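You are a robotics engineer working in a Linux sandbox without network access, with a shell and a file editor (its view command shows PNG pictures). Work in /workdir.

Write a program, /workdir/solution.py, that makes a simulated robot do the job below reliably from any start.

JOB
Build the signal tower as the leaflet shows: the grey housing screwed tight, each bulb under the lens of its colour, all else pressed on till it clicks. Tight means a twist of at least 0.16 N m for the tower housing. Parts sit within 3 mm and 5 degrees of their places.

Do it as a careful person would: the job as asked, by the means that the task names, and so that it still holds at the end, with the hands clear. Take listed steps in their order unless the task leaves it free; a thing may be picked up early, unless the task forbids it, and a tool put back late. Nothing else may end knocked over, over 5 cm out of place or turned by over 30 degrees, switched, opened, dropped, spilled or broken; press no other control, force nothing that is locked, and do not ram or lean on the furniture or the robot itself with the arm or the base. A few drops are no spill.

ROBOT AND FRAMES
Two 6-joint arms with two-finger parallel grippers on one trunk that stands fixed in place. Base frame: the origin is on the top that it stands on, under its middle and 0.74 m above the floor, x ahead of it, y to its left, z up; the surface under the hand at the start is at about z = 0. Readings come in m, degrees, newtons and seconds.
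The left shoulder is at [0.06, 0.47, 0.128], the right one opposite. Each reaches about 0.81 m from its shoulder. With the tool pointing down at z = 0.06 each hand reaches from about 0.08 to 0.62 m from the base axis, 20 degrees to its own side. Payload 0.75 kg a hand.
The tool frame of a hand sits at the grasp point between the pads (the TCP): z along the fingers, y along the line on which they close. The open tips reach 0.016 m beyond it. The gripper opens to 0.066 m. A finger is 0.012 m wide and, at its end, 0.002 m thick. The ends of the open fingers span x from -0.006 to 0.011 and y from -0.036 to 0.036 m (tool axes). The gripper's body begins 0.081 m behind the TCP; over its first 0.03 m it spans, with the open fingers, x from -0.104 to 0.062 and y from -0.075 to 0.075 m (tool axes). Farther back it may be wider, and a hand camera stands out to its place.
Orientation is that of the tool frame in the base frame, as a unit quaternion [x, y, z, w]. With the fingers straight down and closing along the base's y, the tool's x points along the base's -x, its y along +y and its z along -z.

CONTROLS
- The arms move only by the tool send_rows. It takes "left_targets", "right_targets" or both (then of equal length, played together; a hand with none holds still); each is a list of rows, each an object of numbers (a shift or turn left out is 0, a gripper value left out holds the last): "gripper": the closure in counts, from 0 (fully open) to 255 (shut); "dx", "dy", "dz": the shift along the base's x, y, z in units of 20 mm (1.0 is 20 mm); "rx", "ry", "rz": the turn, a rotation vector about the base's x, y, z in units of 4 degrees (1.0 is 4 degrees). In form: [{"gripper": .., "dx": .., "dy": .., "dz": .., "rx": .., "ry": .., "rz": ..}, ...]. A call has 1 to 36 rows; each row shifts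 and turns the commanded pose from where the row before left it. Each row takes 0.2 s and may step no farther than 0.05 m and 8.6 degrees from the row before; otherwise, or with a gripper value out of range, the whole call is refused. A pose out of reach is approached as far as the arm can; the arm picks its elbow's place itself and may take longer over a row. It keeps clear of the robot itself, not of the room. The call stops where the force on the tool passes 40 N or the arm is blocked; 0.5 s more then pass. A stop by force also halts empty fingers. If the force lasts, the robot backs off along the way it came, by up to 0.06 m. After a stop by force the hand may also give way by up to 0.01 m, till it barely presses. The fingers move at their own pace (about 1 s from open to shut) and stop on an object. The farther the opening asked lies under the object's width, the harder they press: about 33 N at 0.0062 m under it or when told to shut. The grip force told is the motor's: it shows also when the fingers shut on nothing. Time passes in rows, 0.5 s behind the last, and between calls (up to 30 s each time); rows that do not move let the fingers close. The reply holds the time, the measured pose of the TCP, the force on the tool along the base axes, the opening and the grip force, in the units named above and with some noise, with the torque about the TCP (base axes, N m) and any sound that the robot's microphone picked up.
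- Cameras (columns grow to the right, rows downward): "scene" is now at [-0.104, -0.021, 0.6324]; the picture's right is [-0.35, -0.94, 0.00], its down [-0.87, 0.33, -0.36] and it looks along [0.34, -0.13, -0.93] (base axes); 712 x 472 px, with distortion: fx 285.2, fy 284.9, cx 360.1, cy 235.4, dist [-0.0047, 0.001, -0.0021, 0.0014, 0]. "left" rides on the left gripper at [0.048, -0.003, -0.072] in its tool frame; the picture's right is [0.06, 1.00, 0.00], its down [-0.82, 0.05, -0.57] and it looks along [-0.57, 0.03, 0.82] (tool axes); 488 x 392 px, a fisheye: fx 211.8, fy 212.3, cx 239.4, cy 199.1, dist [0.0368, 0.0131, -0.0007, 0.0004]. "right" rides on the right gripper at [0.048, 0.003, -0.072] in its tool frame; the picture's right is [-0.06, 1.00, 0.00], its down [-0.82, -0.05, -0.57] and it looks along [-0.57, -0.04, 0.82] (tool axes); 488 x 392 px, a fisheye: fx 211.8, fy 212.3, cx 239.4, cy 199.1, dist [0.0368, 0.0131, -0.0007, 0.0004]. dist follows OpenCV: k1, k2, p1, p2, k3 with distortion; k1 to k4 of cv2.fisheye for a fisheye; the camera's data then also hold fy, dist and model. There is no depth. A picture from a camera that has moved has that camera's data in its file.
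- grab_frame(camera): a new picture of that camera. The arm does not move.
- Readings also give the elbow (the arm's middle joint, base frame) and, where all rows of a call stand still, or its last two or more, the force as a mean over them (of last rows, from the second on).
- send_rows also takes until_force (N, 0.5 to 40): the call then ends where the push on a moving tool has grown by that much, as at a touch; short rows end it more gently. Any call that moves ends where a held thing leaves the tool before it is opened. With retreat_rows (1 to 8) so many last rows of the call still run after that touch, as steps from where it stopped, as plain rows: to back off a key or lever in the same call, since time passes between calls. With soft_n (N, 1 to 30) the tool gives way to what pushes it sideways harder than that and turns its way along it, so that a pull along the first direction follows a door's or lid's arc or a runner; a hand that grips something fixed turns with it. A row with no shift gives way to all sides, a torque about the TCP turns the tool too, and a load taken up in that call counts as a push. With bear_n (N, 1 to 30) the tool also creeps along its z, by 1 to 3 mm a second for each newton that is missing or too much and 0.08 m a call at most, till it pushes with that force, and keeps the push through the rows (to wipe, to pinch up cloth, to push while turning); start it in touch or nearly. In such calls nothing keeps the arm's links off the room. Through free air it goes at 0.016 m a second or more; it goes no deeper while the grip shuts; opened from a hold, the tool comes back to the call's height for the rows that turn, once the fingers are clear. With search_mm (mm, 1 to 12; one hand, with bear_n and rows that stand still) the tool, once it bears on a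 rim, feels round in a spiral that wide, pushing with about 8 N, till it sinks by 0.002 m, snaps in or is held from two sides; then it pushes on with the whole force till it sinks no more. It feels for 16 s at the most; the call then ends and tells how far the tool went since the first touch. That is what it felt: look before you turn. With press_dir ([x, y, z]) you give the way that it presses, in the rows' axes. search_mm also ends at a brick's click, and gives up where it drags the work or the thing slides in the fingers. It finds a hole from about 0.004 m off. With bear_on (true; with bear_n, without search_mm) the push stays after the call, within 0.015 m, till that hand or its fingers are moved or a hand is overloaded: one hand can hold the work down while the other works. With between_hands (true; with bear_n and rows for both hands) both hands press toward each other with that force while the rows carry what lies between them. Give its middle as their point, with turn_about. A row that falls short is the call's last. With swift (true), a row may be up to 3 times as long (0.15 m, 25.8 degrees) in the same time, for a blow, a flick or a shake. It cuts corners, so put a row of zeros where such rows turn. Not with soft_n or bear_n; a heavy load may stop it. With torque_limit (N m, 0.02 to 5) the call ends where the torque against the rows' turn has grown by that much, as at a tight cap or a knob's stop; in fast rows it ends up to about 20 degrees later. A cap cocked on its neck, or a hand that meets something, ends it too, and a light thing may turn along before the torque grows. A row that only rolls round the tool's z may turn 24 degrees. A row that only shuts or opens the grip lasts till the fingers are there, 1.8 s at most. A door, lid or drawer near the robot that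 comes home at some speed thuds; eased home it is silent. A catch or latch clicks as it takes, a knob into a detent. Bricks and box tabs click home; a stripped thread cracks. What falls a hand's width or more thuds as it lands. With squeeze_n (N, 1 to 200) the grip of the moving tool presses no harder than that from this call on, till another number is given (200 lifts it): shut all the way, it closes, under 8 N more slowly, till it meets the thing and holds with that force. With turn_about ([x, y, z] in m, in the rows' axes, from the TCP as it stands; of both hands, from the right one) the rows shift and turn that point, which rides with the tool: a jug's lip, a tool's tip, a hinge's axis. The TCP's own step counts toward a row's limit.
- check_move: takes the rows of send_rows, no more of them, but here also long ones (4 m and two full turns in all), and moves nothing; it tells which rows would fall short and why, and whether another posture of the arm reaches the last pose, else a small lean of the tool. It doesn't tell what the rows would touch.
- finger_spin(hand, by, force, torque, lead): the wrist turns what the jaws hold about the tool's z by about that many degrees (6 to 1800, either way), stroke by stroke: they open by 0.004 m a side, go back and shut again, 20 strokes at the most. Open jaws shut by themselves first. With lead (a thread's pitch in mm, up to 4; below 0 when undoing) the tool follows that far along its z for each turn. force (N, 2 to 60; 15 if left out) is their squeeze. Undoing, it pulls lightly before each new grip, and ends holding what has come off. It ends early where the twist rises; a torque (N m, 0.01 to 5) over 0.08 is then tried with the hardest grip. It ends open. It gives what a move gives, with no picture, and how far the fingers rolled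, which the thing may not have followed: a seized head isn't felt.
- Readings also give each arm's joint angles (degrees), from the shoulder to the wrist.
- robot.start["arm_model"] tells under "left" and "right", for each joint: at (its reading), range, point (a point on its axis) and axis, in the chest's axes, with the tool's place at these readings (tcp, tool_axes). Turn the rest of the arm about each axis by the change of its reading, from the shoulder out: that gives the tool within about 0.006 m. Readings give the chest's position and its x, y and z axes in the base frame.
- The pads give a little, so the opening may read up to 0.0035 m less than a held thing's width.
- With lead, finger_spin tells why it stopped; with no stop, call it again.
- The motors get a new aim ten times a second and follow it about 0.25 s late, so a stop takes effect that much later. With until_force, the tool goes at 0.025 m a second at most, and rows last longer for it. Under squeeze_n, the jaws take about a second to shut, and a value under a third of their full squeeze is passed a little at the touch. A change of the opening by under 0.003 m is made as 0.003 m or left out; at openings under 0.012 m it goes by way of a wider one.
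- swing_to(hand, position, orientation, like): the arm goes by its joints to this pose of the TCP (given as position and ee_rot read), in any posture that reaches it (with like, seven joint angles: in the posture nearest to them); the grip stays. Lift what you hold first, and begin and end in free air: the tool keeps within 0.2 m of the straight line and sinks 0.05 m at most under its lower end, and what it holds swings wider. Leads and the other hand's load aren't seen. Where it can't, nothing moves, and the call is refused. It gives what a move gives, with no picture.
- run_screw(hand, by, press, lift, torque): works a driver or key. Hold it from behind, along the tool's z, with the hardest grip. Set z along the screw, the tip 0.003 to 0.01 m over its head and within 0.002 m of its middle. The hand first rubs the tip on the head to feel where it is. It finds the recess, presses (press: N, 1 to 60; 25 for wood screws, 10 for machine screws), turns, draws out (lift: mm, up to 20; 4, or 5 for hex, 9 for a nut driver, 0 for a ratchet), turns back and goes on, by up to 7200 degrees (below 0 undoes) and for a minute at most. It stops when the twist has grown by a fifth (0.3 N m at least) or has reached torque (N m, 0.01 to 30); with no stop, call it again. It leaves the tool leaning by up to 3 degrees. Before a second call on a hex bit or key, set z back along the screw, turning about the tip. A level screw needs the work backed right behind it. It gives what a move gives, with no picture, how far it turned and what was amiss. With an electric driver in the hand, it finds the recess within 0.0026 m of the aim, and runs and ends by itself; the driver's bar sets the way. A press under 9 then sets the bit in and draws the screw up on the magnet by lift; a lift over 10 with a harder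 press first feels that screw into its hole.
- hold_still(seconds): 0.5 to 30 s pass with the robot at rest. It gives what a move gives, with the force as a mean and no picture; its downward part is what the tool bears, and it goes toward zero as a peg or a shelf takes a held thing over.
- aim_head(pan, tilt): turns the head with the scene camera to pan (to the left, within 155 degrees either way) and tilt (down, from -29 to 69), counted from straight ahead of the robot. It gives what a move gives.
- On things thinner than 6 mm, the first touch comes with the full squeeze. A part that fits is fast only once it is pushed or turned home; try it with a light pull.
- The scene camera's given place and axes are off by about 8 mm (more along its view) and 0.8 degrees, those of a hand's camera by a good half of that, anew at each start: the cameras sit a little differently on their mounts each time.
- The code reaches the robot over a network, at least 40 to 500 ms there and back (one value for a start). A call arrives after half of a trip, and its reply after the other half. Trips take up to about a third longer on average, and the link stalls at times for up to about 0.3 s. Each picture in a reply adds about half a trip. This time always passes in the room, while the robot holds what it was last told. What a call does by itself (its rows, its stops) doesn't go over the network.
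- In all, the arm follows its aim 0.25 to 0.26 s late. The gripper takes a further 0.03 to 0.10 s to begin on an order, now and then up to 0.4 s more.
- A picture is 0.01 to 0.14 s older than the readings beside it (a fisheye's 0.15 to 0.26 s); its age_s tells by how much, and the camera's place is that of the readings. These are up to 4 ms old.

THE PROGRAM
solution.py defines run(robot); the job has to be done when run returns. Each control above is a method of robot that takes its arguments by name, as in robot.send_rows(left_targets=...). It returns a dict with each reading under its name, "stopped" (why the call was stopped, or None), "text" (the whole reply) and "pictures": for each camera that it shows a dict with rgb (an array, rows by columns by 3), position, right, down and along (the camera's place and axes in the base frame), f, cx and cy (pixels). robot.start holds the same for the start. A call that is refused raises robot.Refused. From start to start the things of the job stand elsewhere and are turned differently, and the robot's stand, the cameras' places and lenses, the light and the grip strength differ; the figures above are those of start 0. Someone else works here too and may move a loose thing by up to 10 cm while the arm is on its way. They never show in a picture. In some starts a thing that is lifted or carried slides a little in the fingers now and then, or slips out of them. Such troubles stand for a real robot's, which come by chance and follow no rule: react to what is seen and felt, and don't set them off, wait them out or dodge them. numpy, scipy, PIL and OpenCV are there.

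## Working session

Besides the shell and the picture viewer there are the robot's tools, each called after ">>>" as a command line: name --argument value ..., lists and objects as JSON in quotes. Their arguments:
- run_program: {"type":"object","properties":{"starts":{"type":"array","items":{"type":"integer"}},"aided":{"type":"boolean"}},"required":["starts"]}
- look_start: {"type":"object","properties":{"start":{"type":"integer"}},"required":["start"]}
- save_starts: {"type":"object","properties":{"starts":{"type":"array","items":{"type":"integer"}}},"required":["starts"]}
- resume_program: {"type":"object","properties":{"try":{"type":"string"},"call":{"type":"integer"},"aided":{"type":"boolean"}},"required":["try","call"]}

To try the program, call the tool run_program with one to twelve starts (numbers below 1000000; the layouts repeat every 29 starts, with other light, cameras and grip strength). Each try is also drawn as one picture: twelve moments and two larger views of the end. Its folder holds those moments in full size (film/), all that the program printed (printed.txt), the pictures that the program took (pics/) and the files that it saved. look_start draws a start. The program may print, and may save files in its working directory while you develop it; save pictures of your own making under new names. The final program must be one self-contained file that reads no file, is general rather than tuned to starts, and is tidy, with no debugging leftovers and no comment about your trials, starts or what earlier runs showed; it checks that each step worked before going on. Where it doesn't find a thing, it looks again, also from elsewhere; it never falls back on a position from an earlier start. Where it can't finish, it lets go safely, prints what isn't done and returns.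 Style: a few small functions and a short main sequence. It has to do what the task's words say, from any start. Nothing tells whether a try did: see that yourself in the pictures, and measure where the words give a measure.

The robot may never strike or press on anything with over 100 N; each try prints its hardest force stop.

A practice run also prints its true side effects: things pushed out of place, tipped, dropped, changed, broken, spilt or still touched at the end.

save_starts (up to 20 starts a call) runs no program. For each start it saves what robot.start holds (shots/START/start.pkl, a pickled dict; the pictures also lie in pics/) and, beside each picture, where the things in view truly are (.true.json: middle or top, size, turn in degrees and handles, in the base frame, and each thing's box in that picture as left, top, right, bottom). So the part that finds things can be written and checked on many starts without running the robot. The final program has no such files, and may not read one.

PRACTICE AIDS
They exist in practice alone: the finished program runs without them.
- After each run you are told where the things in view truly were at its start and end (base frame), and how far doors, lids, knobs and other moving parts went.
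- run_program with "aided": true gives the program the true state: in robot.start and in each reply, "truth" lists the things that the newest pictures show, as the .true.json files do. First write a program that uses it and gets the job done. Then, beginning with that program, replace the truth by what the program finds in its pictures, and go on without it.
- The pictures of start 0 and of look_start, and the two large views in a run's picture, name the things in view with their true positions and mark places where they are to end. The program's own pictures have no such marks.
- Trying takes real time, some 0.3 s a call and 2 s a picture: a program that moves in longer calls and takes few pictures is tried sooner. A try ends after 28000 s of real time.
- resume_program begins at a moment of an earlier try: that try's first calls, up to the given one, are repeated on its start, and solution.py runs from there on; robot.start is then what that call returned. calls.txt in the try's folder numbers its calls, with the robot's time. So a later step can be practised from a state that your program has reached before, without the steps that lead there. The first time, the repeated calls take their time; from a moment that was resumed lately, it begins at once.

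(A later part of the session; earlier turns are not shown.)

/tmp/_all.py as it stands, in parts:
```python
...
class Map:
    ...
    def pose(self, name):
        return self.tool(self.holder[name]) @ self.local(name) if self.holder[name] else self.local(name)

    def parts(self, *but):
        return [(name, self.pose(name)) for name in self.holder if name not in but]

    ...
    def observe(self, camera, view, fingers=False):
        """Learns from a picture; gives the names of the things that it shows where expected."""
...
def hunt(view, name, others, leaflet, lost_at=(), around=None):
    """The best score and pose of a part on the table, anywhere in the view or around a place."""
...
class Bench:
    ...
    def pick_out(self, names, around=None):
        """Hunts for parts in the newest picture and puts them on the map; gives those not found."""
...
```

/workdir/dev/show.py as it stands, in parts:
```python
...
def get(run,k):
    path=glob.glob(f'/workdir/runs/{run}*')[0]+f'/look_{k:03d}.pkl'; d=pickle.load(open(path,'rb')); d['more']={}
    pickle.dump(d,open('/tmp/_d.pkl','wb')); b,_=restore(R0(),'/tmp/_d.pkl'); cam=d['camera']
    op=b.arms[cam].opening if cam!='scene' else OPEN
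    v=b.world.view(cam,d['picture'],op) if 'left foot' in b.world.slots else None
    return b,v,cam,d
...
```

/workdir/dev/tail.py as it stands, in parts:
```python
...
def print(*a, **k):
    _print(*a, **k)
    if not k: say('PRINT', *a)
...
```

>>> run_program --starts '[2158,2142,2143,2144,2145,2151,2159,2160,2161,2162,2163,2164]' --aided true

```text
start 2158: the program ran to its end; ended at 606 s after 355 calls; force stops 0; side effects: none; picture: runs/063_start2158/film.png
truly, at the start (base frame, m): tower housing middle [0.22, -0.079, 0.023], turned 10.0 degrees; green bulb middle [0.185, 0.128, 0.008], turned -93.0 degrees; green lens middle [0.36, -0.078, 0.023], turned 33.0 degrees; yellow bulb middle [0.139, 0.338, 0.008], turned 111.0 degrees; yellow lens middle [0.341, 0.29, 0.023], turned -159.0 degrees; red bulb middle [0.267, 0.264, 0.008], turned -145.0 degrees; red lens middle [0.263, 0.15, 0.023], turned -169.0 degrees; tower buzzer middle [0.031, 0.335, 0.016], turned 45.0 degrees; tower cover middle [0.298, -0.282, 0.009], turned -90.0 degrees; bulb block middle [0.19, 0.265, 0.008], turned -90.0 degrees; signal tower leaflet middle [0.532, 0.179, 0.133], turned -94.0 degrees
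truly, at the end (base frame, m): tower housing middle [0.17, 0.05, 0.045], turned 101.0 degrees; green lens middle [0.17, 0.05, 0.085], turned 21.0 degrees; yellow lens middle [0.17, 0.05, 0.125], turned 170.0 degrees; red lens middle [0.17, 0.05, 0.165], turned 176.0 degrees; tower buzzer middle [0.17, 0.05, 0.198], turned -180.0 degrees; tower cover middle [0.17, 0.05, 0.217], turned 90.0 degrees; bulb block middle [0.19, 0.265, 0.008], turned -90.0 degrees; signal tower leaflet middle [0.532, 0.179, 0.133], turned -94.0 degrees
Mishap: stopped in row 7 (right hand): the held thing left the tool; the commanded pose is now the measured one.
Mishap: stopped in row 6 (right hand): the held thing left the tool; the commanded pose is now the measured one.
The signal tower is built.

start 2142: the program ran to its end; ended at 814 s after 403 calls; force stops 0; side effects: none; picture: runs/063_start2142/film.png
truly, at the start (base frame, m): tower housing middle [0.308, -0.066, 0.023], turned 74.0 degrees; green bulb middle [0.256, 0.298, 0.008], turned 94.0 degrees; green lens middle [0.285, 0.013, 0.023], turned -7.0 degrees; yellow bulb middle [0.319, 0.306, 0.008], turned -7.0 degrees; yellow lens middle [0.296, 0.502, 0.023], turned 70.0 degrees; red bulb middle [0.225, 0.199, 0.008], turned -135.0 degrees; red lens middle [0.304, 0.118, 0.023], turned 131.0 degrees; tower buzzer middle [0.327, 0.377, 0.016], turned -172.0 degrees; tower cover middle [0.124, -0.191, 0.009], turned 64.0 degrees; signal tower leaflet middle [0.507, 0.021, 0.133], turned -87.0 degrees; bulb block middle [0.19, 0.315, 0.008], turned -90.0 degrees
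truly, at the end (base frame, m): tower housing middle [0.17, 0.1, 0.045], turned 74.0 degrees; green bulb middle [0.17, 0.1, 0.077], turned -1.0 degrees; green lens middle [0.317, 0.065, 0.025], turned -102.0 degrees; yellow bulb middle [0.319, 0.306, 0.008], turned -7.0 degrees; yellow lens middle [0.296, 0.502, 0.023], turned 70.0 degrees; red bulb middle [0.225, 0.199, 0.008], turned -135.0 degrees; red lens middle [0.304, 0.118, 0.023], turned 131.0 degrees; tower buzzer middle [0.327, 0.377, 0.016], turned -172.0 degrees; tower cover middle [0.124, -0.191, 0.009], turned 64.0 degrees; bulb block middle [0.19, 0.315, 0.008], turned -90.0 degrees
Mishap: the housing is not where it was.
Mishap: the housing has come off the base.
Mishap: the housing has come off the base.
Mishap: the housing has come off the base.
Mishap: the housing has come off the base.
Mishap: the housing has slid out of line with the hand.
Mishap: the housing has come off the base.
Mishap: the green lens is not where it was.
Mishap: no hand can get at the green lens.
Mishap: the green lens is not where it was.
Mishap: no hand can get at the green lens.
Mishap: the green lens is not where it was.
Mishap: no hand can get at the green lens.
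Mishap: the green lens is not where it was.
Mishap: no hand can get at the green lens.
Mishap: no hand can get at the green lens.
Mishap: no hand can get at the green lens.
Mishap: no hand can get at the green lens.
Mishap: no hand can get at the green lens.
Not finished: the green lens could not be fitted. Parts still to be fitted: green lens, yellow bulb, yellow lens, red bulb, red lens, buzzer, cover.

start 2143: the program ran to its end; ended at 669 s after 366 calls; force stops 0; side effects: none; picture: runs/063_start2143/film.png
truly, at the start (base frame, m): tower housing middle [0.173, -0.33, 0.023], turned 82.0 degrees; green bulb middle [0.073, 0.161, 0.008], turned 33.0 degrees; green lens middle [0.017, -0.109, 0.023], turned -80.0 degrees; yellow bulb middle [0.281, 0.139, 0.008], turned 14.0 degrees; yellow lens middle [0.269, 0.072, 0.023], turned 159.0 degrees; red bulb middle [0.069, 0.278, 0.008], turned 49.0 degrees; red lens middle [0.171, -0.106, 0.023], turned -125.0 degrees; tower buzzer middle [0.157, 0.009, 0.016], turned -143.0 degrees; tower cover middle [0.155, -0.246, 0.009], turned -153.0 degrees; signal tower leaflet middle [0.48, 0.106, 0.133], turned -92.0 degrees; bulb block middle [0.14, 0.315, 0.008], turned -90.0 degrees
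truly, at the end (base frame, m): tower housing middle [0.12, 0.1, 0.045], turned 136.0 degrees; green lens middle [0.12, 0.1, 0.085], turned -122.0 degrees; yellow lens middle [0.12, 0.1, 0.125], turned 144.0 degrees; red lens middle [0.12, 0.1, 0.165], turned -123.0 degrees; tower buzzer middle [0.12, 0.1, 0.198], turned -98.0 degrees; tower cover middle [0.12, 0.1, 0.217], turned 74.0 degrees; bulb block middle [0.14, 0.315, 0.008], turned -90.0 degrees; signal tower leaflet middle [0.48, 0.106, 0.133], turned -92.0 degrees
A catch is open: pressing the green lens again.
The signal tower is built.

start 2144: the program ran to its end; ended at 597 s after 337 calls; force stops 0; side effects: none; picture: runs/063_start2144/film.png
truly, at the start (base frame, m): tower housing middle [0.124, -0.137, 0.023], turned 34.0 degrees; green bulb middle [0.192, 0.427, 0.008], turned -134.0 degrees; green lens middle [0.281, -0.121, 0.023], turned 31.0 degrees; yellow bulb middle [0.086, 0.138, 0.008], turned -143.0 degrees; yellow lens middle [0.244, 0.233, 0.023], turned -139.0 degrees; red bulb middle [0.278, -0.047, 0.008], turned 131.0 degrees; red lens middle [0.245, 0.093, 0.023], turned -166.0 degrees; tower buzzer middle [0.245, 0.332, 0.016], turned 148.0 degrees; tower cover middle [0.311, -0.213, 0.009], turned 152.0 degrees; signal tower leaflet middle [0.488, -0.017, 0.133], turned -86.0 degrees; bulb block middle [0.14, 0.265, 0.008], turned -90.0 degrees
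truly, at the end (base frame, m): tower housing middle [0.12, 0.05, 0.045], turned 2.0 degrees; green lens middle [0.12, 0.05, 0.085], turned 130.0 degrees; yellow lens middle [0.12, 0.05, 0.125], turned -169.0 degrees; red lens middle [0.12, 0.05, 0.165], turned 165.0 degrees; tower buzzer middle [0.12, 0.05, 0.198], turned -167.0 degrees; tower cover middle [0.12, 0.05, 0.217], turned -118.0 degrees; bulb block middle [0.14, 0.265, 0.008], turned -90.0 degrees
Mishap: stopped in row 10 (right hand): the held thing left the tool; the commanded pose is now the measured one.
Mishap: the green lens is the other way round.
The signal tower is built.

start 2145: the program ran to its end; ended at 662 s after 382 calls; force stops 0; side effects: none; picture: runs/063_start2145/film.png
truly, at the start (base frame, m): tower housing middle [0.337, -0.076, 0.023], turned -151.0 degrees; green bulb middle [0.453, 0.192, 0.008], turned 14.0 degrees; green lens middle [0.18, -0.235, 0.023], turned 54.0 degrees; yellow bulb middle [0.244, 0.184, 0.008], turned 84.0 degrees; yellow lens middle [0.203, 0.404, 0.023], turned 114.0 degrees; red bulb middle [0.445, 0.068, 0.008], turned -159.0 degrees; red lens middle [0.112, 0.079, 0.023], turned -147.0 degrees; tower buzzer middle [0.471, 0.327, 0.016], turned 91.0 degrees; tower cover middle [0.352, -0.206, 0.009], turned 45.0 degrees; bulb block middle [0.29, 0.315, 0.008], turned -90.0 degrees; signal tower leaflet middle [0.614, 0.065, 0.133], turned -85.0 degrees
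truly, at the end (base frame, m): tower housing middle [0.27, 0.1, 0.045], turned -123.0 degrees; green lens middle [0.27, 0.1, 0.085], turned -142.0 degrees; yellow lens middle [0.27, 0.1, 0.125], turned -6.0 degrees; red lens middle [0.27, 0.1, 0.165], turned -147.0 degrees; tower buzzer middle [0.27, 0.1, 0.198], turned 46.0 degrees; tower cover middle [0.27, 0.1, 0.217], turned 165.0 degrees; bulb block middle [0.29, 0.315, 0.008], turned -90.0 degrees
Mishap: the red lens is not where it was.
The signal tower is built.

start 2151: the program ran to its end; ended at 634 s after 403 calls; force stops 0; side effects: none; picture: runs/063_start2151/film.png
truly, at the start (base frame, m): tower housing middle [0.3, -0.199, 0.023], turned -157.0 degrees; green bulb middle [0.22, 0.166, 0.008], turned -87.0 degrees; green lens middle [0.197, -0.037, 0.023], turned -10.0 degrees; yellow bulb middle [0.291, 0.186, 0.008], turned -42.0 degrees; yellow lens middle [0.381, 0.153, 0.023], turned 144.0 degrees; red bulb middle [0.206, 0.455, 0.008], turned -133.0 degrees; red lens middle [0.357, -0.01, 0.023], turned -177.0 degrees; tower buzzer middle [0.062, 0.187, 0.016], turned 82.0 degrees; tower cover middle [0.122, -0.173, 0.009], turned 3.0 degrees; signal tower leaflet middle [0.538, -0.039, 0.133], turned -87.0 degrees; bulb block middle [0.19, 0.315, 0.008], turned -90.0 degrees
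truly, at the end (base frame, m): tower housing middle [0.17, 0.1, 0.045], turned 102.0 degrees; green lens middle [0.17, 0.1, 0.085], turned -11.0 degrees; yellow lens middle [0.17, 0.1, 0.125], turned 100.0 degrees; red lens middle [0.17, 0.1, 0.165], turned 153.0 degrees; tower buzzer middle [0.17, 0.1, 0.198], turned 98.0 degrees; tower cover middle [0.17, 0.1, 0.217], turned 23.0 degrees; bulb block middle [0.19, 0.315, 0.008], turned -90.0 degrees
A catch is open: pressing the green lens again.
A catch is open: pressing the green lens again.
Mishap: the cover is not where it was.
A catch is open: pressing the green lens again.
The signal tower is built.

start 2159: the program ran to its end; ended at 498 s after 296 calls; force stops 0; side effects: none; picture: runs/063_start2159/film.png
truly, at the start (base frame, m): tower housing middle [0.132, 0.03, 0.023], turned -166.0 degrees; green bulb middle [0.243, 0.002, 0.008], turned -72.0 degrees; green lens middle [0.251, -0.273, 0.023], turned -127.0 degrees; yellow bulb middle [0.135, 0.262, 0.008], turned -5.0 degrees; yellow lens middle [0.406, 0.306, 0.023], turned -120.0 degrees; red bulb middle [0.357, 0.423, 0.008], turned 141.0 degrees; red lens middle [0.417, 0.014, 0.023], turned 135.0 degrees; tower buzzer middle [0.323, 0.12, 0.016], turned -128.0 degrees; tower cover middle [0.48, -0.12, 0.009], turned 69.0 degrees; signal tower leaflet middle [0.576, 0.153, 0.133], turned -87.0 degrees; bulb block middle [0.24, 0.365, 0.008], turned -90.0 degrees
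truly, at the end (base frame, m): tower housing middle [0.22, 0.15, 0.045], turned -158.0 degrees; green lens middle [0.22, 0.15, 0.085], turned 71.0 degrees; yellow lens middle [0.22, 0.15, 0.125], turned -162.0 degrees; red lens middle [0.22, 0.15, 0.165], turned 92.0 degrees; tower buzzer middle [0.22, 0.15, 0.198], turned -143.0 degrees; tower cover middle [0.22, 0.15, 0.217], turned 68.0 degrees; bulb block middle [0.24, 0.365, 0.008], turned -90.0 degrees
Mishap: the green bulb is not where it was.
The signal tower is built.

start 2160: the program ran to its end; ended at 533 s after 329 calls; force stops 0; side effects: none; picture: runs/063_start2160/film.png
truly, at the start (base frame, m): tower housing middle [0.355, 0.201, 0.023], turned 133.0 degrees; green bulb middle [0.157, 0.165, 0.008], turned -61.0 degrees; green lens middle [0.306, -0.144, 0.023], turned 50.0 degrees; yellow bulb middle [0.274, 0.256, 0.008], turned -54.0 degrees; yellow lens middle [0.297, 0.087, 0.023], turned -77.0 degrees; red bulb middle [0.363, 0.285, 0.008], turned -61.0 degrees; red lens middle [0.236, -0.005, 0.023], turned 117.0 degrees; tower buzzer middle [0.134, 0.275, 0.016], turned -150.0 degrees; tower cover middle [0.197, -0.287, 0.009], turned 147.0 degrees; signal tower leaflet middle [0.523, 0.01, 0.133], turned -87.0 degrees; bulb block middle [0.244, 0.281, 0.008], turned -101.0 degrees
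truly, at the end (base frame, m): tower housing middle [0.17, 0.1, 0.045], turned -149.0 degrees; green lens middle [0.17, 0.1, 0.085], turned 21.0 degrees; yellow lens middle [0.17, 0.1, 0.125], turned -107.0 degrees; red lens middle [0.17, 0.1, 0.165], turned 102.0 degrees; tower buzzer middle [0.17, 0.1, 0.198], turned -75.0 degrees; tower cover middle [0.17, 0.1, 0.217], turned 27.0 degrees; bulb block middle [0.243, 0.281, 0.008], turned -101.0 degrees
The signal tower is built.

start 2161: the program ran to its end; ended at 601 s after 388 calls; force stops 0; side effects: none; picture: runs/063_start2161/film.png
truly, at the start (base frame, m): tower housing middle [0.25, 0.183, 0.023], turned -162.0 degrees; green bulb middle [0.071, 0.104, 0.008], turned 146.0 degrees; green lens middle [0.057, -0.229, 0.023], turned 43.0 degrees; yellow bulb middle [-0.011, 0.177, 0.008], turned 50.0 degrees; yellow lens middle [0.325, -0.022, 0.023], turned -127.0 degrees; red bulb middle [0.024, 0.084, 0.008], turned 23.0 degrees; red lens middle [0.214, 0.096, 0.023], turned 150.0 degrees; tower buzzer middle [0.235, 0.311, 0.016], turned -49.0 degrees; tower cover middle [0.118, -0.071, 0.009], turned 147.0 degrees; signal tower leaflet middle [0.49, 0.072, 0.133], turned -87.0 degrees; bulb block middle [0.14, 0.265, 0.008], turned -90.0 degrees
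truly, at the end (base frame, m): tower housing middle [0.12, 0.05, 0.045], turned 163.0 degrees; green lens middle [0.12, 0.05, 0.085], turned -78.0 degrees; yellow lens middle [0.12, 0.05, 0.125], turned -67.0 degrees; red lens middle [0.12, 0.05, 0.165], turned 180.0 degrees; tower buzzer middle [0.12, 0.05, 0.198], turned 4.0 degrees; tower cover middle [0.12, 0.05, 0.217], turned 117.0 degrees; bulb block middle [0.14, 0.265, 0.008], turned -90.0 degrees
Mishap: the housing is not where it was.
A catch is open: pressing the green lens again.
The signal tower is built.

start 2162: the program ran to its end; ended at 515 s after 338 calls; force stops 0; side effects: none; picture: runs/063_start2162/film.png
truly, at the start (base frame, m): tower housing middle [0.365, 0.023, 0.023], turned -173.0 degrees; green bulb middle [0.366, 0.225, 0.008], turned -167.0 degrees; green lens middle [0.372, -0.075, 0.023], turned 144.0 degrees; yellow bulb middle [0.3, 0.195, 0.008], turned 45.0 degrees; yellow lens middle [0.135, -0.151, 0.023], turned -101.0 degrees; red bulb middle [0.377, 0.151, 0.008], turned -114.0 degrees; red lens middle [0.319, -0.26, 0.023], turned 42.0 degrees; tower buzzer middle [0.244, 0.355, 0.016], turned 166.0 degrees; tower cover middle [0.262, 0.087, 0.009], turned 61.0 degrees; signal tower leaflet middle [0.538, 0.008, 0.133], turned -91.0 degrees; bulb block middle [0.19, 0.215, 0.008], turned -90.0 degrees
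truly, at the end (base frame, m): tower housing middle [0.17, 0.0, 0.045], turned 156.0 degrees; green lens middle [0.17, 0.0, 0.085], turned -171.0 degrees; yellow lens middle [0.17, 0.0, 0.125], turned -101.0 degrees; red lens middle [0.17, 0.0, 0.165], turned 88.0 degrees; tower buzzer middle [0.17, 0.0, 0.198], turned -14.0 degrees; tower cover middle [0.17, 0.0, 0.217], turned 61.0 degrees; bulb block middle [0.19, 0.215, 0.008], turned -90.0 degrees
The signal tower is built.

start 2163: the program ran to its end; ended at 561 s after 331 calls; force stops 0; side effects: none; picture: runs/063_start2163/film.png
truly, at the start (base frame, m): tower housing middle [0.123, -0.206, 0.023], turned -65.0 degrees; green bulb middle [0.375, -0.071, 0.008], turned 172.0 degrees; green lens middle [0.315, -0.163, 0.023], turned 146.0 degrees; yellow bulb middle [0.207, 0.459, 0.008], turned 122.0 degrees; yellow lens middle [0.295, -0.022, 0.023], turned -70.0 degrees; red bulb middle [0.328, 0.175, 0.008], turned 114.0 degrees; red lens middle [0.383, 0.271, 0.023], turned -44.0 degrees; tower buzzer middle [0.335, 0.068, 0.016], turned -173.0 degrees; tower cover middle [0.33, -0.252, 0.009], turned -20.0 degrees; signal tower leaflet middle [0.585, 0.018, 0.133], turned -95.0 degrees; bulb block middle [0.24, 0.265, 0.008], turned -90.0 degrees
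truly, at the end (base frame, m): tower housing middle [0.22, 0.05, 0.045], turned 3.0 degrees; green lens middle [0.22, 0.05, 0.085], turned 174.0 degrees; yellow lens middle [0.22, 0.05, 0.125], turned -70.0 degrees; red lens middle [0.22, 0.05, 0.165], turned -89.0 degrees; tower buzzer middle [0.22, 0.05, 0.198], turned -128.0 degrees; tower cover middle [0.22, 0.05, 0.217], turned 145.0 degrees; bulb block middle [0.24, 0.265, 0.008], turned -90.0 degrees
The signal tower is built.

start 2164: the program ran to its end; ended at 388 s after 142 calls; force stops 0; side effects: none; picture: runs/063_start2164/film.png
truly, at the start (base frame, m): tower housing middle [0.402, 0.168, 0.023], turned 178.0 degrees; green bulb middle [0.333, 0.423, 0.008], turned 58.0 degrees; green lens middle [0.155, -0.215, 0.023], turned -118.0 degrees; yellow bulb middle [0.198, 0.078, 0.008], turned 102.0 degrees; yellow lens middle [0.231, 0.229, 0.023], turned 161.0 degrees; red bulb middle [0.36, 0.332, 0.008], turned -145.0 degrees; red lens middle [0.351, -0.064, 0.023], turned 112.0 degrees; tower buzzer middle [0.277, 0.065, 0.016], turned -7.0 degrees; tower cover middle [0.359, 0.063, 0.009], turned -131.0 degrees; bulb block middle [0.24, 0.365, 0.008], turned -90.0 degrees; signal tower leaflet middle [0.561, 0.169, 0.133], turned -87.0 degrees
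truly, at the end (base frame, m): tower housing middle [0.44, 0.201, 0.025], turned 148.0 degrees; green bulb middle [0.333, 0.423, 0.008], turned 58.0 degrees; green lens middle [0.155, -0.215, 0.023], turned -118.0 degrees; yellow bulb middle [0.198, 0.078, 0.008], turned 102.0 degrees; yellow lens middle [0.231, 0.229, 0.023], turned 161.0 degrees; red bulb middle [0.36, 0.332, 0.008], turned -145.0 degrees; red lens middle [0.351, -0.064, 0.023], turned 112.0 degrees; tower buzzer middle [0.277, 0.065, 0.016], turned -7.0 degrees; tower cover middle [0.359, 0.063, 0.009], turned -131.0 degrees; bulb block middle [0.24, 0.365, 0.008], turned -90.0 degrees; signal tower leaflet middle [0.561, 0.169, 0.133], turned -87.0 degrees
Mishap: stopped in row 6 (left hand): the held thing left the tool; the commanded pose is now the measured one.
Mishap: the housing is not where it was.
Mishap: the housing is not where it was.
Mishap: the housing is not where it was.
Mishap: the housing is not where it was.
Mishap: the housing is not where it was.
Mishap: the housing is not where it was.
Mishap: the housing is not where it was.
Mishap: the housing is not where it was.
Mishap: the housing is not where it was.
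Mishap: the housing is not where it was.
Mishap: the housing is not where it was.
Not finished: the housing could not be fitted. Parts still to be fitted: housing, green bulb, green lens, yellow bulb, yellow lens, red bulb, red lens, buzzer, cover.
```

```bash
cd /workdir && grep -v -E "^      (miss|nudge)" runs/063_start2142/out.txt | sed -n 22,150p | cut -c1-230
```

```text
  #22 LOOK scene 0.2s gl:0.88 rl:0.97 yl:0.99 bas:0.96 cov:1.00 rb:0.97 hou:1.00 gb:0.96 yb:1.00 buz:1.00
PLAN housing at [303.9 -68.8  -0. ] left -15 cost 1.7 [160. -60.   0.] 0.1s
  #23 t73 r 24r follow<go  F [-0.3 -1.  -1.4] Tz 0.01 w 66.1 
  #24 t78 l 23r follow<go  F [ 0.1 -1.1 -1.5] Tz -0.02 w 66.1 
  #25 LOOK left 0.1s cov:0.92 fin:0.99
PRINT Mishap: the housing is not where it was.
  #26 t84 l 23r follow<go  F [ 0.4 -1.1 -2. ] Tz 0.03 w 66.1 
  #27 LOOK scene 0.1s gl:0.97 rl:0.99 yl:0.98 bas:0.97 cov:1.00 rb:0.97 gb:0.96 yb:1.00 buz:1.00
  #28 LOOK scene 0.2s rl:0.99 yl:0.98 bas:0.97 cov:1.00 rb:0.97 hou:0.99[56.3 81.  -0.5]tilt 0.0/0.0 gb:0.96 yb:1.00 buz:1.00
PLAN housing at [280.3  10.   -0. ] left 0 cost 2.8 None 0.0s
  #29 t96 l 20r follow<go  F [  5.4 -10.   -0.1] Tz -0.01 w 66.1 
  #30 LOOK left 0.1s gl:0.95 rl:0.86 hou:0.64[56.4 81.7 -0.5]tilt 0.0/0.0 fin:0.90
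  #31 t99 l 7r follow<move  F [-0.1 -2.1 -0.4] Tz 0.01 w 66.1 
  #32 LOOK left 0.1s gl:0.93 rl:0.81 hou:0.67[56.4 82.  -0.5]tilt 0.0/0.0 fin:0.93
  #33 t102 l 6r follow<move  F [-1.7  2.5 -1.6] Tz 0.01 w 66.1 
  #34 LOOK left 0.1s gl:0.84 hou:0.60[56.4 82.  -0.5]tilt 0.0/0.0 fin:0.98
  #35 t104 l 1r grip<carry_out  F [-2.5  6.3 -0.1] Tz -0.01 w 48.8 
  #36 t107 l 8r follow<move  F [-2.2  4.8 -3.7] Tz -0.02 w 48.8 
  #37 LOOK left 0.7s rl:0.88 hou:0.99[56.3 83.6 73.9]tilt 0.3/0.0 | held hou [ 0.1  0.1 11. ] sl -0.0 y 0.0 slip 0.5
  #38 t110 l 8r follow<go  F [-0.3  2.3 -2.2] Tz 0.04 w 48.8 
  #39 t113 l 6r follow<move  F [-1.4  1.1 -2. ] Tz 0.03 w 48.8 
  #40 LOOK left 0.7s rl:0.94 hou:0.95[-44.7 114.7  52.1]tilt 0.2/0.0 bas:1.00 | held hou [ 0.1  0.1 10.9] sl -0.0 y 0.0 slip 0.1
  #41 t116 l 7r follow<move  F [ 1.  -6.6 -0.2] Tz 0.00 w 48.8 
  #42 t118 l 4r follow<move  F [-0.3  2.  -1.8] Tz 0.02 w 48.8 
  #43 LOOK left 0.7s rl:0.95 hou:0.97[-59.5 167.2  37.4]tilt 1.5/0.0 bas:0.67 rb:0.98 cov:0.97 | held hou [ 0.1  0.1 10.9] sl 0.0 y 0.0 slip 0.0
  #44 t120 l 3r nudge<line_up  F [-0.2  2.3 -0.9] Tz -0.02 w 48.8 
== checkpoint housing over call 44 t 120 real 261
  #45 t122 l 4r press<line_up  F [-2.   4.4 -0.4] Tz 0.02 w 48.8 
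      at [0.  0.  5.1] tilt [0. 0.] press 0 dq [  4 171 -10 -10   4   8]
  #48 t125 l 1r grip<carry_out {'squeeze_n': 14} F [-1.1  4.2  0.4] Tz -0.01 w 49.1 
  #49 t127 l 8r roll<carry_out {'torque_limit': 0.25} F [-1.1  5.1  0.1] Tz 0.00 w 49.1 
  #50 t131 l 16r roll<screw_on  F [ 0.7  1.7 -0.1] Tz 0.03 w 66.1 
  #51 t133 l 4r follow<move  F [ 2.  -5.3  0.6] Tz 0.04 w 66.1 
  #52 t135 l 1r grip<carry_out {'squeeze_n': 14} F [ 0.1 -0.6 -0.6] Tz 0.02 w 41.2 
PRINT Mishap: the housing has come off the base.
  #53 t138 l 7r follow<move  F [ 2.  -5.8  1.2] Tz -0.03 w 66.1 
  #54 LOOK left 0.1s rl:0.96 hou:0.82[-59.3 167.   15.6]tilt 0.8/0.0 bas:0.99 rb:0.96 gb:0.99 buz:1.00 fin:1.00
  #55 LOOK scene 0.1s yl:0.99 hou:0.92[-59.3 167.1  15.2]tilt 0.8/0.0 bas:0.93 cov:1.00 rb:0.96 gb:0.96 buz:1.00
PLAN housing at [164.7  96.5  15.6] left 0 cost 2.6 None 0.0s
  #56 t143 l 16r follow<go  F [ 0.8 -0.9 -1.3] Tz -0.02 w 66.1 
  #57 LOOK left 0.1s rl:0.96 hou:0.84[-60.5 168.5  14.2]tilt 0.6/0.0 bas:0.99 fin:0.93
  #58 t146 l 7r follow<move  F [ 0.  -0.1 -0.4] Tz -0.01 w 66.1 
  #59 LOOK left 0.1s rl:0.95 hou:0.72[-60.9 168.7  13.1]tilt 0.5/0.0 bas:1.00 fin:0.97
  #60 t149 l 6r follow<move  F [-0.4  2.  -1.7] Tz -0.02 w 66.1 
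  #61 LOOK left 0.1s rl:0.94 hou:0.68[-60.8 168.6  12. ]tilt 0.5/0.0 bas:0.96 fin:0.99
  #62 t152 l 1r grip<carry_out  F [-0.2  1.   0.3] Tz 0.04 w 48.8 
  #63 t154 l 8r follow<move  F [-0.2  3.4 -2. ] Tz 0.00 w 48.8 
  #64 LOOK left 0.7s rl:0.97 hou:0.97[-61.1 171.9  85.5]tilt 0.3/0.0 bas:0.98 | held hou [-0.1  0.  14.6] sl -0.5 y 0.2 slip 2.5
  #65 t159 l 14r follow<go  F [ 0.9 -2.3  0. ] Tz 0.03 w 48.8 
  #66 t161 l 4r follow<move  F [ 1.9 -6.   1.8] Tz -0.02 w 48.8 
  #67 LOOK left 0.6s rl:0.94 hou:0.96[-43.  115.   52.3]tilt 0.2/0.0 bas:0.99 | held hou [-0.1  0.  14.7] sl -0.6 y 0.3 slip 0.1
  #68 t164 l 7r follow<move  F [ 0.7  0.7 -3. ] Tz 0.04 w 48.8 
  #69 t166 l 4r follow<move  F [ 0.1 -0.4 -2.3] Tz 0.02 w 48.8 
  #70 LOOK left 0.7s rl:0.96 hou:0.98[-58.8 166.   37. ]tilt 1.5/0.0 bas:0.76 rb:0.99 cov:1.00 | held hou [-0.1  0.  14.8] sl -0.7 y 0.4 slip 0.1
  #71 t168 l 3r nudge<line_up  F [ 0.4 -4.9 -1.1] Tz 0.01 w 48.8 
  #72 t170 l 3r nudge<line_up  F [ 1.1 -2.2 -0.6] Tz 0.00 w 48.8 
  #73 t171 l 3r nudge<line_up  F [ 0.9 -4.3  0.3] Tz 0.00 w 48.8 
  #74 t173 l 3r nudge<line_up  F [ 1.1 -3.9  0.3] Tz 0.08 w 48.8 
  #75 t174 l 3r nudge<line_up  F [ 1.1 -3.2 -0.6] Tz 0.04 w 48.8 
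== checkpoint housing over call 75 t 174 real 396
  #76 t176 l 4r press<line_up  F [-0.3  1.2  1.1] Tz 0.00 w 48.8 
      at [-0.5  0.6  6.5] tilt [ 0.2 -0.1] press 0 dq [  7 132  -4 -17   4  30]
  #79 t178 l 1r grip<carry_out {'squeeze_n': 14} F [-1.3  1.9  1.2] Tz -0.05 w 49.1 
  #80 t180 l 8r roll<carry_out {'torque_limit': 0.25} F [-0.4 -1.4  2.1] Tz 0.02 w 49.1 
  #81 t185 l 16r roll<screw_on  F [ 0.4 -1.5  1.6] Tz -0.07 w 66.1 
  #82 t187 l 4r follow<move  F [ 0.5 -1.5 -0.7] Tz 0.01 w 66.1 
  #83 t189 l 1r grip<carry_out {'squeeze_n': 14} F [ 0.5 -1.2  0.8] Tz 0.03 w 41.0 
PRINT Mishap: the housing has come off the base.
  #84 t191 l 7r follow<move  F [ 1.8 -5.2  1. ] Tz -0.03 w 66.1 
  #85 LOOK left 0.1s rl:0.95 hou:0.81[-59.2 167.   15.7]tilt 0.9/0.0 bas:0.97 rb:0.97 gb:0.99 buz:1.00 fin:1.00
  #86 LOOK scene 0.1s yl:0.99 hou:0.93[-59.3 167.2  15.2]tilt 0.8/0.0 bas:0.94 cov:1.00 rb:0.96 gb:0.96 buz:1.00
PLAN housing at [164.7  96.5  15.7] right -15 cost 3.1 [160. -60.   0.] 0.1s
  #87 t197 l 18r follow<go  F [ 1.6 -1.   0.5] Tz -0.02 w 66.1 
  #88 t203 r 25r follow<go  F [2.  6.  1.7] Tz 0.00 w 66.1 
  #89 LOOK right 0.1s rl:0.94 hou:0.80[-60.1 166.   13.6]tilt 0.8/0.0 bas:0.86 rb:0.97 gb:0.98 yb:0.85 fin:0.89
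  #90 t206 r 7r follow<move  F [-1.8 -8.5 -2.7] Tz 0.00 w 66.1 
  #91 LOOK right 0.1s rl:0.90 hou:0.78[-60.3 165.8  11.4]tilt 0.5/0.0 bas:0.83 rb:0.93 gb:0.97 yb:0.81 buz:1.00 fin:0.87
  #92 t209 r 6r follow<move  F [-1.  -5.9 -2.6] Tz 0.00 w 66.1 
  #93 t210 r 3r follow<move  F [ 0.   0.6 -2. ] Tz -0.01 w 66.1 
  #94 LOOK right 0.1s hou:0.81[-59.9 166.5  10. ]tilt 0.2/0.0 bas:0.62 rb:0.94 gb:0.84 yb:0.74 buz:0.99 fin:0.93
  #95 t213 r 1r grip<carry_out  F [-0.1 -1.5  0.6] Tz -0.01 w 48.8 
  #96 t215 r 8r follow<move  F [ 1.6 10.   1.9] Tz 0.02 w 48.8 
  #97 LOOK right 0.6s rl:0.93 hou:0.98[-59.6 167.1  90. ]tilt 0.7/0.0 bas:0.96 yb:0.91 | held hou [ 3.  -0.  12.1] sl -15.2 y -0.1 slip 0.5
  #98 t219 r 9r follow<go  F [ 1.2  5.1 -2.3] Tz 0.02 w 48.8 
  #99 LOOK right 0.7s rl:0.91 hou:1.00[-63.2  12.1  70.2]tilt 0.5/0.0 bas:0.95 rb:0.70 | held hou [ 2.9 -0.  12.3] sl -15.3 y -0.1 slip 0.2
  #100 t223 r 7r follow<move  F [-1.4 -2.9 -1.8] Tz 0.03 w 48.8 
  #101 LOOK right 0.7s rl:0.89 hou:0.91[-64.1   8.9  11.2]tilt 0.1/0.0 bas:0.96 rb:0.65 | held hou [ 2.9 -0.  12.4] sl -15.3 y -0.1 slip 0.1
  #102 t226 r 4r follow<move  F [-1.   0.7 -0.2] Tz 0.01 w 48.8 
  #103 t228 r 1r grip<carry_out  F [ 0.7  0.8 -0.6] Tz -0.04 w 65.5 
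  #104 t230 r 8r follow<move  F [-0.9 -1.4 -2. ] Tz -0.01 w 65.7 
  #105 LOOK right 0.1s rl:0.92 hou:0.72[-67.5  13.1  -0.4]tilt 0.0/0.0 bas:0.99 rb:0.84 fin:0.97
  #106 LOOK scene 0.1s rl:0.99 yl:0.99 hou:0.86[-67.5  13.1  -0.4]tilt 0.0/0.0 bas:0.98 cov:1.00 rb:0.97 gb:0.97 yb:1.00 buz:1.00
PLAN housing at [160.5 -58.9   0. ] left 0 cost 0.1 None 0.0s
  #107 t236 r 19r follow<go  F [-0.3  1.1 -0.4] Tz -0.01 w 65.7 
  #108 t242 l 24r follow<go  F [ 1.5 -9.4  2.2] Tz 0.01 w 66.1 
  #109 LOOK left 0.1s hou:0.60[-67.7  14.5  -0.4]tilt 0.0/0.0 cov:0.88 fin:0.87
  #110 t245 l 7r follow<move  F [ 0.   0.4 -0.7] Tz 0.00 w 66.1 
  #111 t247 l 4r follow<move  F [-1.1  1.2 -1.1] Tz 0.01 w 66.1 
  #112 LOOK left 0.1s hou:0.57[-67.6  14.5  -0.4]tilt 0.0/0.0 cov:0.85 fin:0.79
  #113 t249 l 6r follow<move  F [ 0.1  0.8 -2.4] Tz -0.04 w 66.1 
  #114 t251 l 3r follow<move  F [ 0.3  0.2 -2.1] Tz -0.02 w 66.1 
  #115 LOOK left 0.1s hou:0.59[-67.6  14.6  -0.5]tilt 0.0/0.0 cov:0.87 fin:0.73
  #116 t253 l 1r grip<carry_out  F [ 2.  -8.3  1.2] Tz 0.01 w 48.4 
  #117 t256 l 8r follow<move  F [ 1.1 -5.2 -1. ] Tz -0.02 w 48.4 
  #118 LOOK left 0.6s hou:0.97[-68.1  14.8  72.8]tilt 0.3/0.0 cov:0.96 | held hou [1.5 0.  9.9] sl 0.0 y 0.2 slip 0.4
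  #119 t259 l 7r follow<go  F [ 1.6 -6.5  0.4] Tz 0.00 w 48.4 
  #120 t261 l 6r follow<move  F [-0.7  5.4 -3.9] Tz 0.04 w 48.4 
  #121 LOOK left 0.6s rl:0.94 hou:0.96[-48.9 116.9  53.6]tilt 0.1/0.0 bas:1.00 | held hou [1.6 0.  9.8] sl -0.0 y 0.2 slip 0.2
  #122 t265 l 7r follow<move  F [-1.2  4.5 -4.1] Tz 0.00 w 48.4 
  #123 t266 l 4r follow<move  F [-0.6  0.1 -1.8] Tz -0.02 w 48.4 
  #124 LOOK left 0.7s rl:0.95 hou:0.99[-61.9 167.8  34.9]tilt 1.0/0.0 bas:0.65 rb:0.98 cov:0.95 | held hou [1.7 0.  9.7] sl -0.1 y 0.2 slip 0.1
  #125 t269 l 3r nudge<line_up  F [ 0.9 -1.1 -1.7] Tz -0.01 w 48.4 
  #126 t271 l 3r nudge<line_up  F [ 1.2 -4.5 -2.6] Tz 0.01 w 48.4 
  #127 t272 l 3r nudge<line_up  F [ 0.1 -2.3 -2.9] Tz 0.04 w 48.4 
  #128 t274 l 3r nudge<line_up  F [-0.1 -0.9 -1.5] Tz -0.05 w 48.4 
  #129 t275 l 3r nudge<line_up  F [ 1.6 -6.5 -0.7] Tz -0.01 w 48.4 
  #130 t277 l 3r nudge<line_up  F [ 1.  -1.5 -2.3] Tz 0.00 w 48.4 
  #131 t278 l 3r nudge<line_up  F [ 1.3 -1.7 -2.7] Tz 0.02 w 48.4 
== checkpoint housing over call 131 t 278 real 653
  #132 t280 l 4r press<line_up  F [-0.9  1.5  1.4] Tz 0.03 w 48.4 
      at [-0.8  0.1  7.1] tilt [ 0.1 -0. ] press 0 dq [  6 105   0 -20  12  24]
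  #135 t282 l 1r grip<carry_out {'squeeze_n': 14} F [-1.7  2.5  0.7] Tz -0.07 w 49.0 
  #136 t285 l 8r roll<carry_out {'torque_limit': 0.25} F [-2.3  8.4  0. ] Tz 0.00 w 49.0 
  #137 t289 l 16r roll<screw_on  F [-2.5  4.   0.2] Tz 0.05 w 65.9 
  #138 t291 l 4r follow<move  F [ 0.3 -1.6 -0.7] Tz 0.01 w 65.9 
  #139 t293 l 1r grip<carry_out {'squeeze_n': 14} F [ 0.   1.7 -0.4] Tz 0.00 w 44.3 
PRINT Mishap: the housing has come off the base.
  #140 t295 l 7r follow<move  F [ 2.3 -5.3  1.3] Tz 0.04 w 66.1 
  #141 LOOK left 0.1s rl:0.95 hou:0.72[-61.8 169.1  19. ]tilt 0.2/0.0 bas:0.96 rb:0.95 gb:1.00 buz:1.00 fin:1.00
```

View /workdir/runs/063_start2142/film.png

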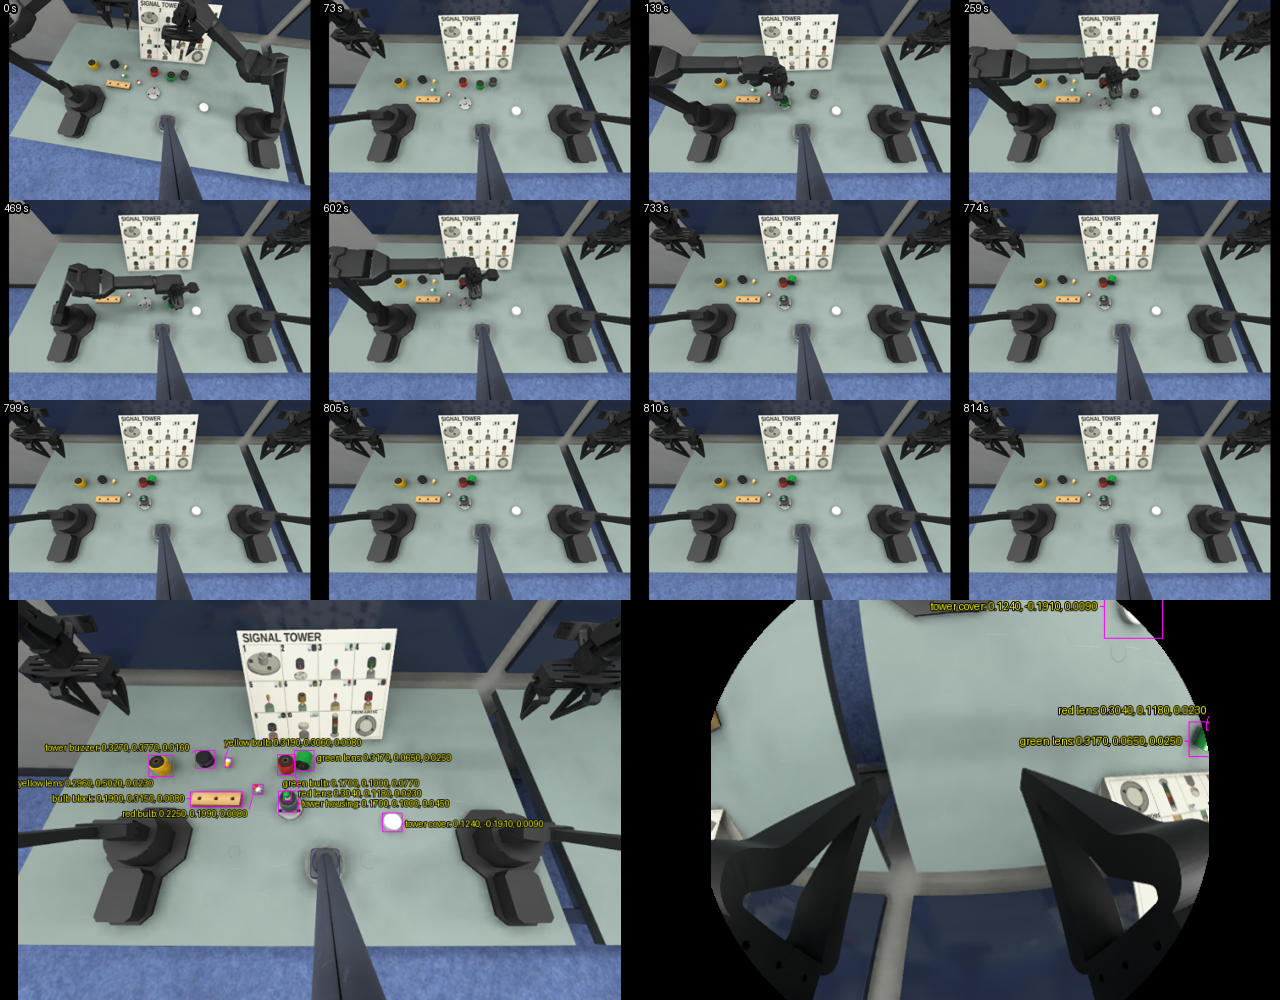

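```bash
cd /workdir && cat > /tmp/d1.py <<'EOF'
import sys; sys.argv=['x']; sys.path.insert(0,'/workdir/dev')
from show import *
b,v,cam,d=get('063_start2142',27); w=b.world; b.view=v
print({n:round(float(s),2) for n,s in w.observe(cam,v).items()})
print('lost',[p.p for p in b.lost_at['housing']], d['truth']['tower housing']['centre'])
sc,p=hunt(v,'housing',w.parts('housing'),b.leaflet,b.lost_at['housing']); print(sc,p.p,p.axis)
b.pick_out(['housing']); print(w.pose('housing').p, w.pose('green lens').p)
EOF
python3 /tmp/d1.py; grep -v -E "^      (miss|nudge)" runs/063_start2164/out.txt | sed -n 22,100p | cut -c1-250
```

```text
{'green lens': 0.97, 'red lens': 0.99, 'yellow lens': 0.98, 'base': 0.97, 'cover': 1.0, 'red bulb': 0.97, 'green bulb': 0.96, 'yellow bulb': 1.0, 'buzzer': 1.0}
lost [array([ 0.3 , -0.07, -0.  ])] [0.224, -0.071, 0.023]
0.95784168220417 [ 0.22 -0.07 -0.  ] [0. 0. 1.]
[ 0.28  0.01 -0.  ] [ 0.28  0.01 -0.  ]
  #22 LOOK scene 0.1s yl:1.00 hou:1.00 rb:0.95 gb:0.98
PLAN housing at [405.9 168.6  -0. ] left 0 cost 0.3 None 0.0s
  #23 t70 r 31r follow<go  F [1.7 0.5 0.7] Tz -0.03 w 65.9 
  #24 t74 l 15r follow<go  F [-3.2  3.2 -2.4] Tz -0.02 w 65.9 
  #25 LOOK left 0.1s hou:0.81[ 2.9  0.8 -0.5]tilt 0.0/0.0 cov:0.71 buz:1.00 fin:0.99
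  #26 t76 l 7r follow<move  F [-2.   1.9 -1.2] Tz -0.01 w 65.9 
  #27 LOOK left 0.1s hou:0.76[ 3.3  0.6 -0.5]tilt 0.0/0.0 buz:1.00 fin:0.95
  #28 t79 l 6r follow<move  F [ 3.7 -3.9 -0.1] Tz 0.02 w 65.9 
  #29 t80 l 3r follow<move  F [-3.4  3.2 -2. ] Tz -0.01 w 65.9 
  #30 t82 l 3r follow<move  F [ 2.9 -2.3 -0.3] Tz -0.03 w 65.9 
  #31 t83 l 3r follow<move  F [ 3.9 -2.3  0. ] Tz -0.05 w 65.9 
  #32 LOOK left 0.1s hou:0.69[ 3.1  0.3 -0.5]tilt 0.0/0.0 fin:0.94
  #33 t85 l 1r grip<carry_out  F [-0.3  1.2 -0.4] Tz -0.02 w 48.9 
  #34 t87 l 8r follow<move  F [ 4.3 -4.8  2.5] Tz 0.01 w 0.0 stopped in row 6 (left hand): the held thing left the tool; the commanded pose is now the measured one
PRINT Mishap: stopped in row 6 (left hand): the held thing left the tool; the commanded pose is now the measured one.
  #35 t89 l 7r follow<move  F [ 6.6 -5.7  3.1] Tz 0.04 w 65.9 
  #36 t93 l 15r follow<go  F [-1.6 -0.5 -3.1] Tz 0.00 w 65.9 
  #37 LOOK scene 0.1s gl:0.99 yl:0.98 rl:0.97 yb:0.99 bas:1.00 buz:1.00 cov:0.97 rb:0.94 gb:0.97
  #39 LOOK scene 0.1s gl:0.98 yl:1.00 rl:0.99 yb:0.99 bas:0.99 buz:1.00 cov:0.98 rb:0.97 gb:0.98
  #41 LOOK scene 0.2s gl:0.98 yl:0.99 rl:0.99 yb:0.99 bas:1.00 buz:1.00 cov:0.96 rb:0.96 gb:0.98
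PLAN housing at [ 65.3 715.7  25. ] left -45 cost 2.6 [200. -60.   0.] 0.0s
  #42 t110 l 18r follow<go  F [ 0.4  0.1 -2.1] Tz -0.02 w 65.9 
  #43 LOOK left 0.1s fin:1.00
PRINT Mishap: the housing is not where it was.
  #44 t112 l 7r follow<move  F [0.7 3.1 0.4] Tz -0.09 w 65.9 
  #45 t117 l 18r follow<go  F [3.1 0.7 1.4] Tz 0.02 w 65.9 
  #46 LOOK scene 0.1s gl:0.98 yl:0.99 rl:0.99 yb:0.99 bas:1.00 buz:1.00 cov:0.96 rb:0.96 gb:0.97
  #47 LOOK scene 0.1s gl:0.98 yl:0.99 rl:0.99 yb:0.99 bas:1.00 buz:1.00 cov:0.96 rb:0.96 hou:0.70[-0.9 -2.6  0. ]tilt 90.0/90.0 gb:0.97
PLAN housing at [451.  217.6  25. ] left -52 cost 5.6 [140. -80.   0.] 0.7s
  #48 t128 l 21r follow<go  F [-1.5  2.7 -2.5] Tz -0.16 w 59.1 
  #49 LOOK left 0.1s cov:0.79 rb:0.90 buz:1.00 gb:0.80
PRINT Mishap: the housing is not where it was.
  #50 t130 l 7r follow<move  F [-2.7  4.2 -2.4] Tz -0.02 w 59.1 
  #51 t135 l 20r follow<go  F [ 5.1 -0.7  2.9] Tz 0.00 w 59.1 
  #52 LOOK scene 0.1s gl:0.98 yl:0.99 rl:0.99 yb:0.99 bas:1.00 buz:1.00 cov:0.97 rb:0.96 gb:0.97
  #54 LOOK scene 0.1s gl:0.97 yl:1.00 rl:0.99 yb:0.99 bas:0.99 buz:1.00 cov:0.97 rb:0.97 gb:0.97
  #56 LOOK scene 0.2s gl:0.98 yl:0.99 rl:0.99 yb:0.99 bas:1.00 buz:1.00 cov:0.98 rb:0.95 gb:0.99
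PLAN housing at [ 85.2 613.9  25. ] left -58 cost 2.6 [180. -60.   0.] 0.0s
  #57 t152 l 17r follow<go  F [ 0.2  0.5 -0.2] Tz 0.06 w 65.9 
  #58 LOOK left 0.1s fin:1.00
PRINT Mishap: the housing is not where it was.
  #59 t154 l 7r follow<move  F [-0.7  2.2 -1.9] Tz 0.02 w 65.9 
  #60 t158 l 17r follow<go  F [-0.2  1.5 -1.5] Tz -0.01 w 65.9 
  #61 LOOK scene 0.1s gl:0.98 yl:0.99 rl:0.99 yb:0.99 bas:1.00 buz:1.00 cov:0.97 rb:0.95 gb:0.99
  #63 LOOK scene 0.1s gl:0.99 yl:0.98 rl:0.99 yb:0.99 bas:1.00 buz:1.00 cov:1.00 rb:0.97 gb:0.98
  #65 LOOK scene 0.1s gl:1.00 yl:0.98 rl:1.00 yb:0.99 bas:1.00 buz:1.00 cov:0.97 rb:0.95 hou:0.57[-353.4  427.3    0. ]tilt 90.0/90.0 gb:0.98
PLAN housing at [ 89.3 605.9  25. ] left -45 cost 2.9 [160. -60.   0.] 0.0s
  #66 t175 l 18r follow<go  F [-0.7 -3.9 -0.7] Tz 0.02 w 65.9 
  #67 LOOK left 0.1s gb:0.86 fin:1.00
PRINT Mishap: the housing is not where it was.
  #68 t177 l 7r follow<move  F [ 0.   3.4 -0.9] Tz -0.01 w 65.9 
  #69 t181 l 18r follow<go  F [-0.6  1.1 -1.3] Tz -0.04 w 65.9 
  #70 LOOK scene 0.1s gl:1.00 yl:0.98 rl:1.00 yb:0.99 bas:1.00 buz:1.00 cov:0.96 rb:0.95 gb:0.98
  #72 LOOK scene 0.1s gl:0.98 yl:0.99 rl:0.99 yb:0.99 bas:1.00 buz:1.00 cov:0.99 rb:0.96 gb:0.98
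  #74 LOOK scene 0.1s gl:0.99 yl:0.97 rl:0.98 yb:0.99 bas:1.00 buz:1.00 cov:0.96 rb:0.99 gb:0.96
  #76 LOOK scene 0.2s gl:0.99 yl:0.99 rl:0.99 yb:0.99 bas:1.00 buz:1.00 cov:0.96 rb:0.95 gb:0.98
PLAN housing at [  69.3 -675.    25. ] right -45 cost 2.6 [200. -60.   0.] 0.0s
  #77 t204 r 18r follow<go  F [-0.8 -3.3 -1.3] Tz 0.04 w 65.9 
  #78 LOOK right 0.1s fin:1.00
PRINT Mishap: the housing is not where it was.
  #79 t207 r 7r follow<move  F [ 0.8 -3.9 -0.7] Tz -0.02 w 65.9 
  #80 t211 r 18r follow<go  F [4.2 0.7 1.6] Tz -0.01 w 65.9 
  #81 LOOK scene 0.1s gl:0.99 yl:0.99 rl:0.99 yb:0.99 bas:1.00 buz:1.00 cov:0.96 rb:0.95 gb:0.98
  #83 LOOK scene 0.1s gl:0.96 yl:1.00 rl:1.00 yb:0.99 bas:0.99 buz:0.99 cov:0.98 rb:0.96 gb:0.98
  #85 LOOK scene 0.1s gl:0.99 yl:0.97 rl:0.99 yb:0.99 bas:1.00 buz:1.00 cov:0.97 rb:0.99 gb:0.96
  #87 LOOK scene 0.1s gl:0.99 yl:0.98 rl:0.99 yb:0.99 bas:1.00 buz:1.00 cov:0.98 rb:0.96 hou:0.52[-353.8 -826.     0. ]tilt 90.0/90.0 gb:0.97
PLAN housing at [  87.6 -602.5   25. ] right -52 cost 2.6 [200. -60.   0.] 0.0s
  #88 t234 r 17r follow<go  F [ 0.2  0.6 -0.9] Tz -0.06 w 65.9 
  #89 LOOK right 0.1s fin:1.00
PRINT Mishap: the housing is not where it was.
  #90 t236 r 7r follow<move  F [ 1.  -0.9 -0.9] Tz -0.03 w 65.9 
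  #91 t240 r 17r follow<go  F [1.4 0.1 0.4] Tz -0.01 w 65.9 
  #92 LOOK scene 0.1s gl:0.99 yl:0.98 rl:1.00 yb:0.99 bas:1.00 buz:1.00 cov:0.99 rb:0.96 gb:0.97
  #94 LOOK scene 0.1s gl:0.97 yl:0.99 rl:0.99 yb:0.99 bas:0.99 buz:1.00 cov:0.98 rb:0.96 gb:0.99
  #96 LOOK scene 0.1s gl:0.99 yl:0.96 rl:1.00 yb:0.99 bas:1.00 buz:1.00 cov:0.98 rb:0.99 gb:0.97
  #98 LOOK scene 0.1s gl:0.99 yl:0.99 rl:1.00 yb:0.99 bas:1.00 buz:1.00 cov:0.97 rb:0.95 gb:0.98 hou:0.61[ 153.2 -755.9    0. ]tilt 90.0/90.0
PLAN housing at [ 570.7 -554.7   25. ] right -90 cost 17.8 [ 320.5 -331.3   25. ] 1.4s
  #99 t264 r 15r follow<go  F [-4.2  0.8 -2.8] Tz -0.07 w 65.9 
  #100 LOOK right 0.1s fin:1.00
```

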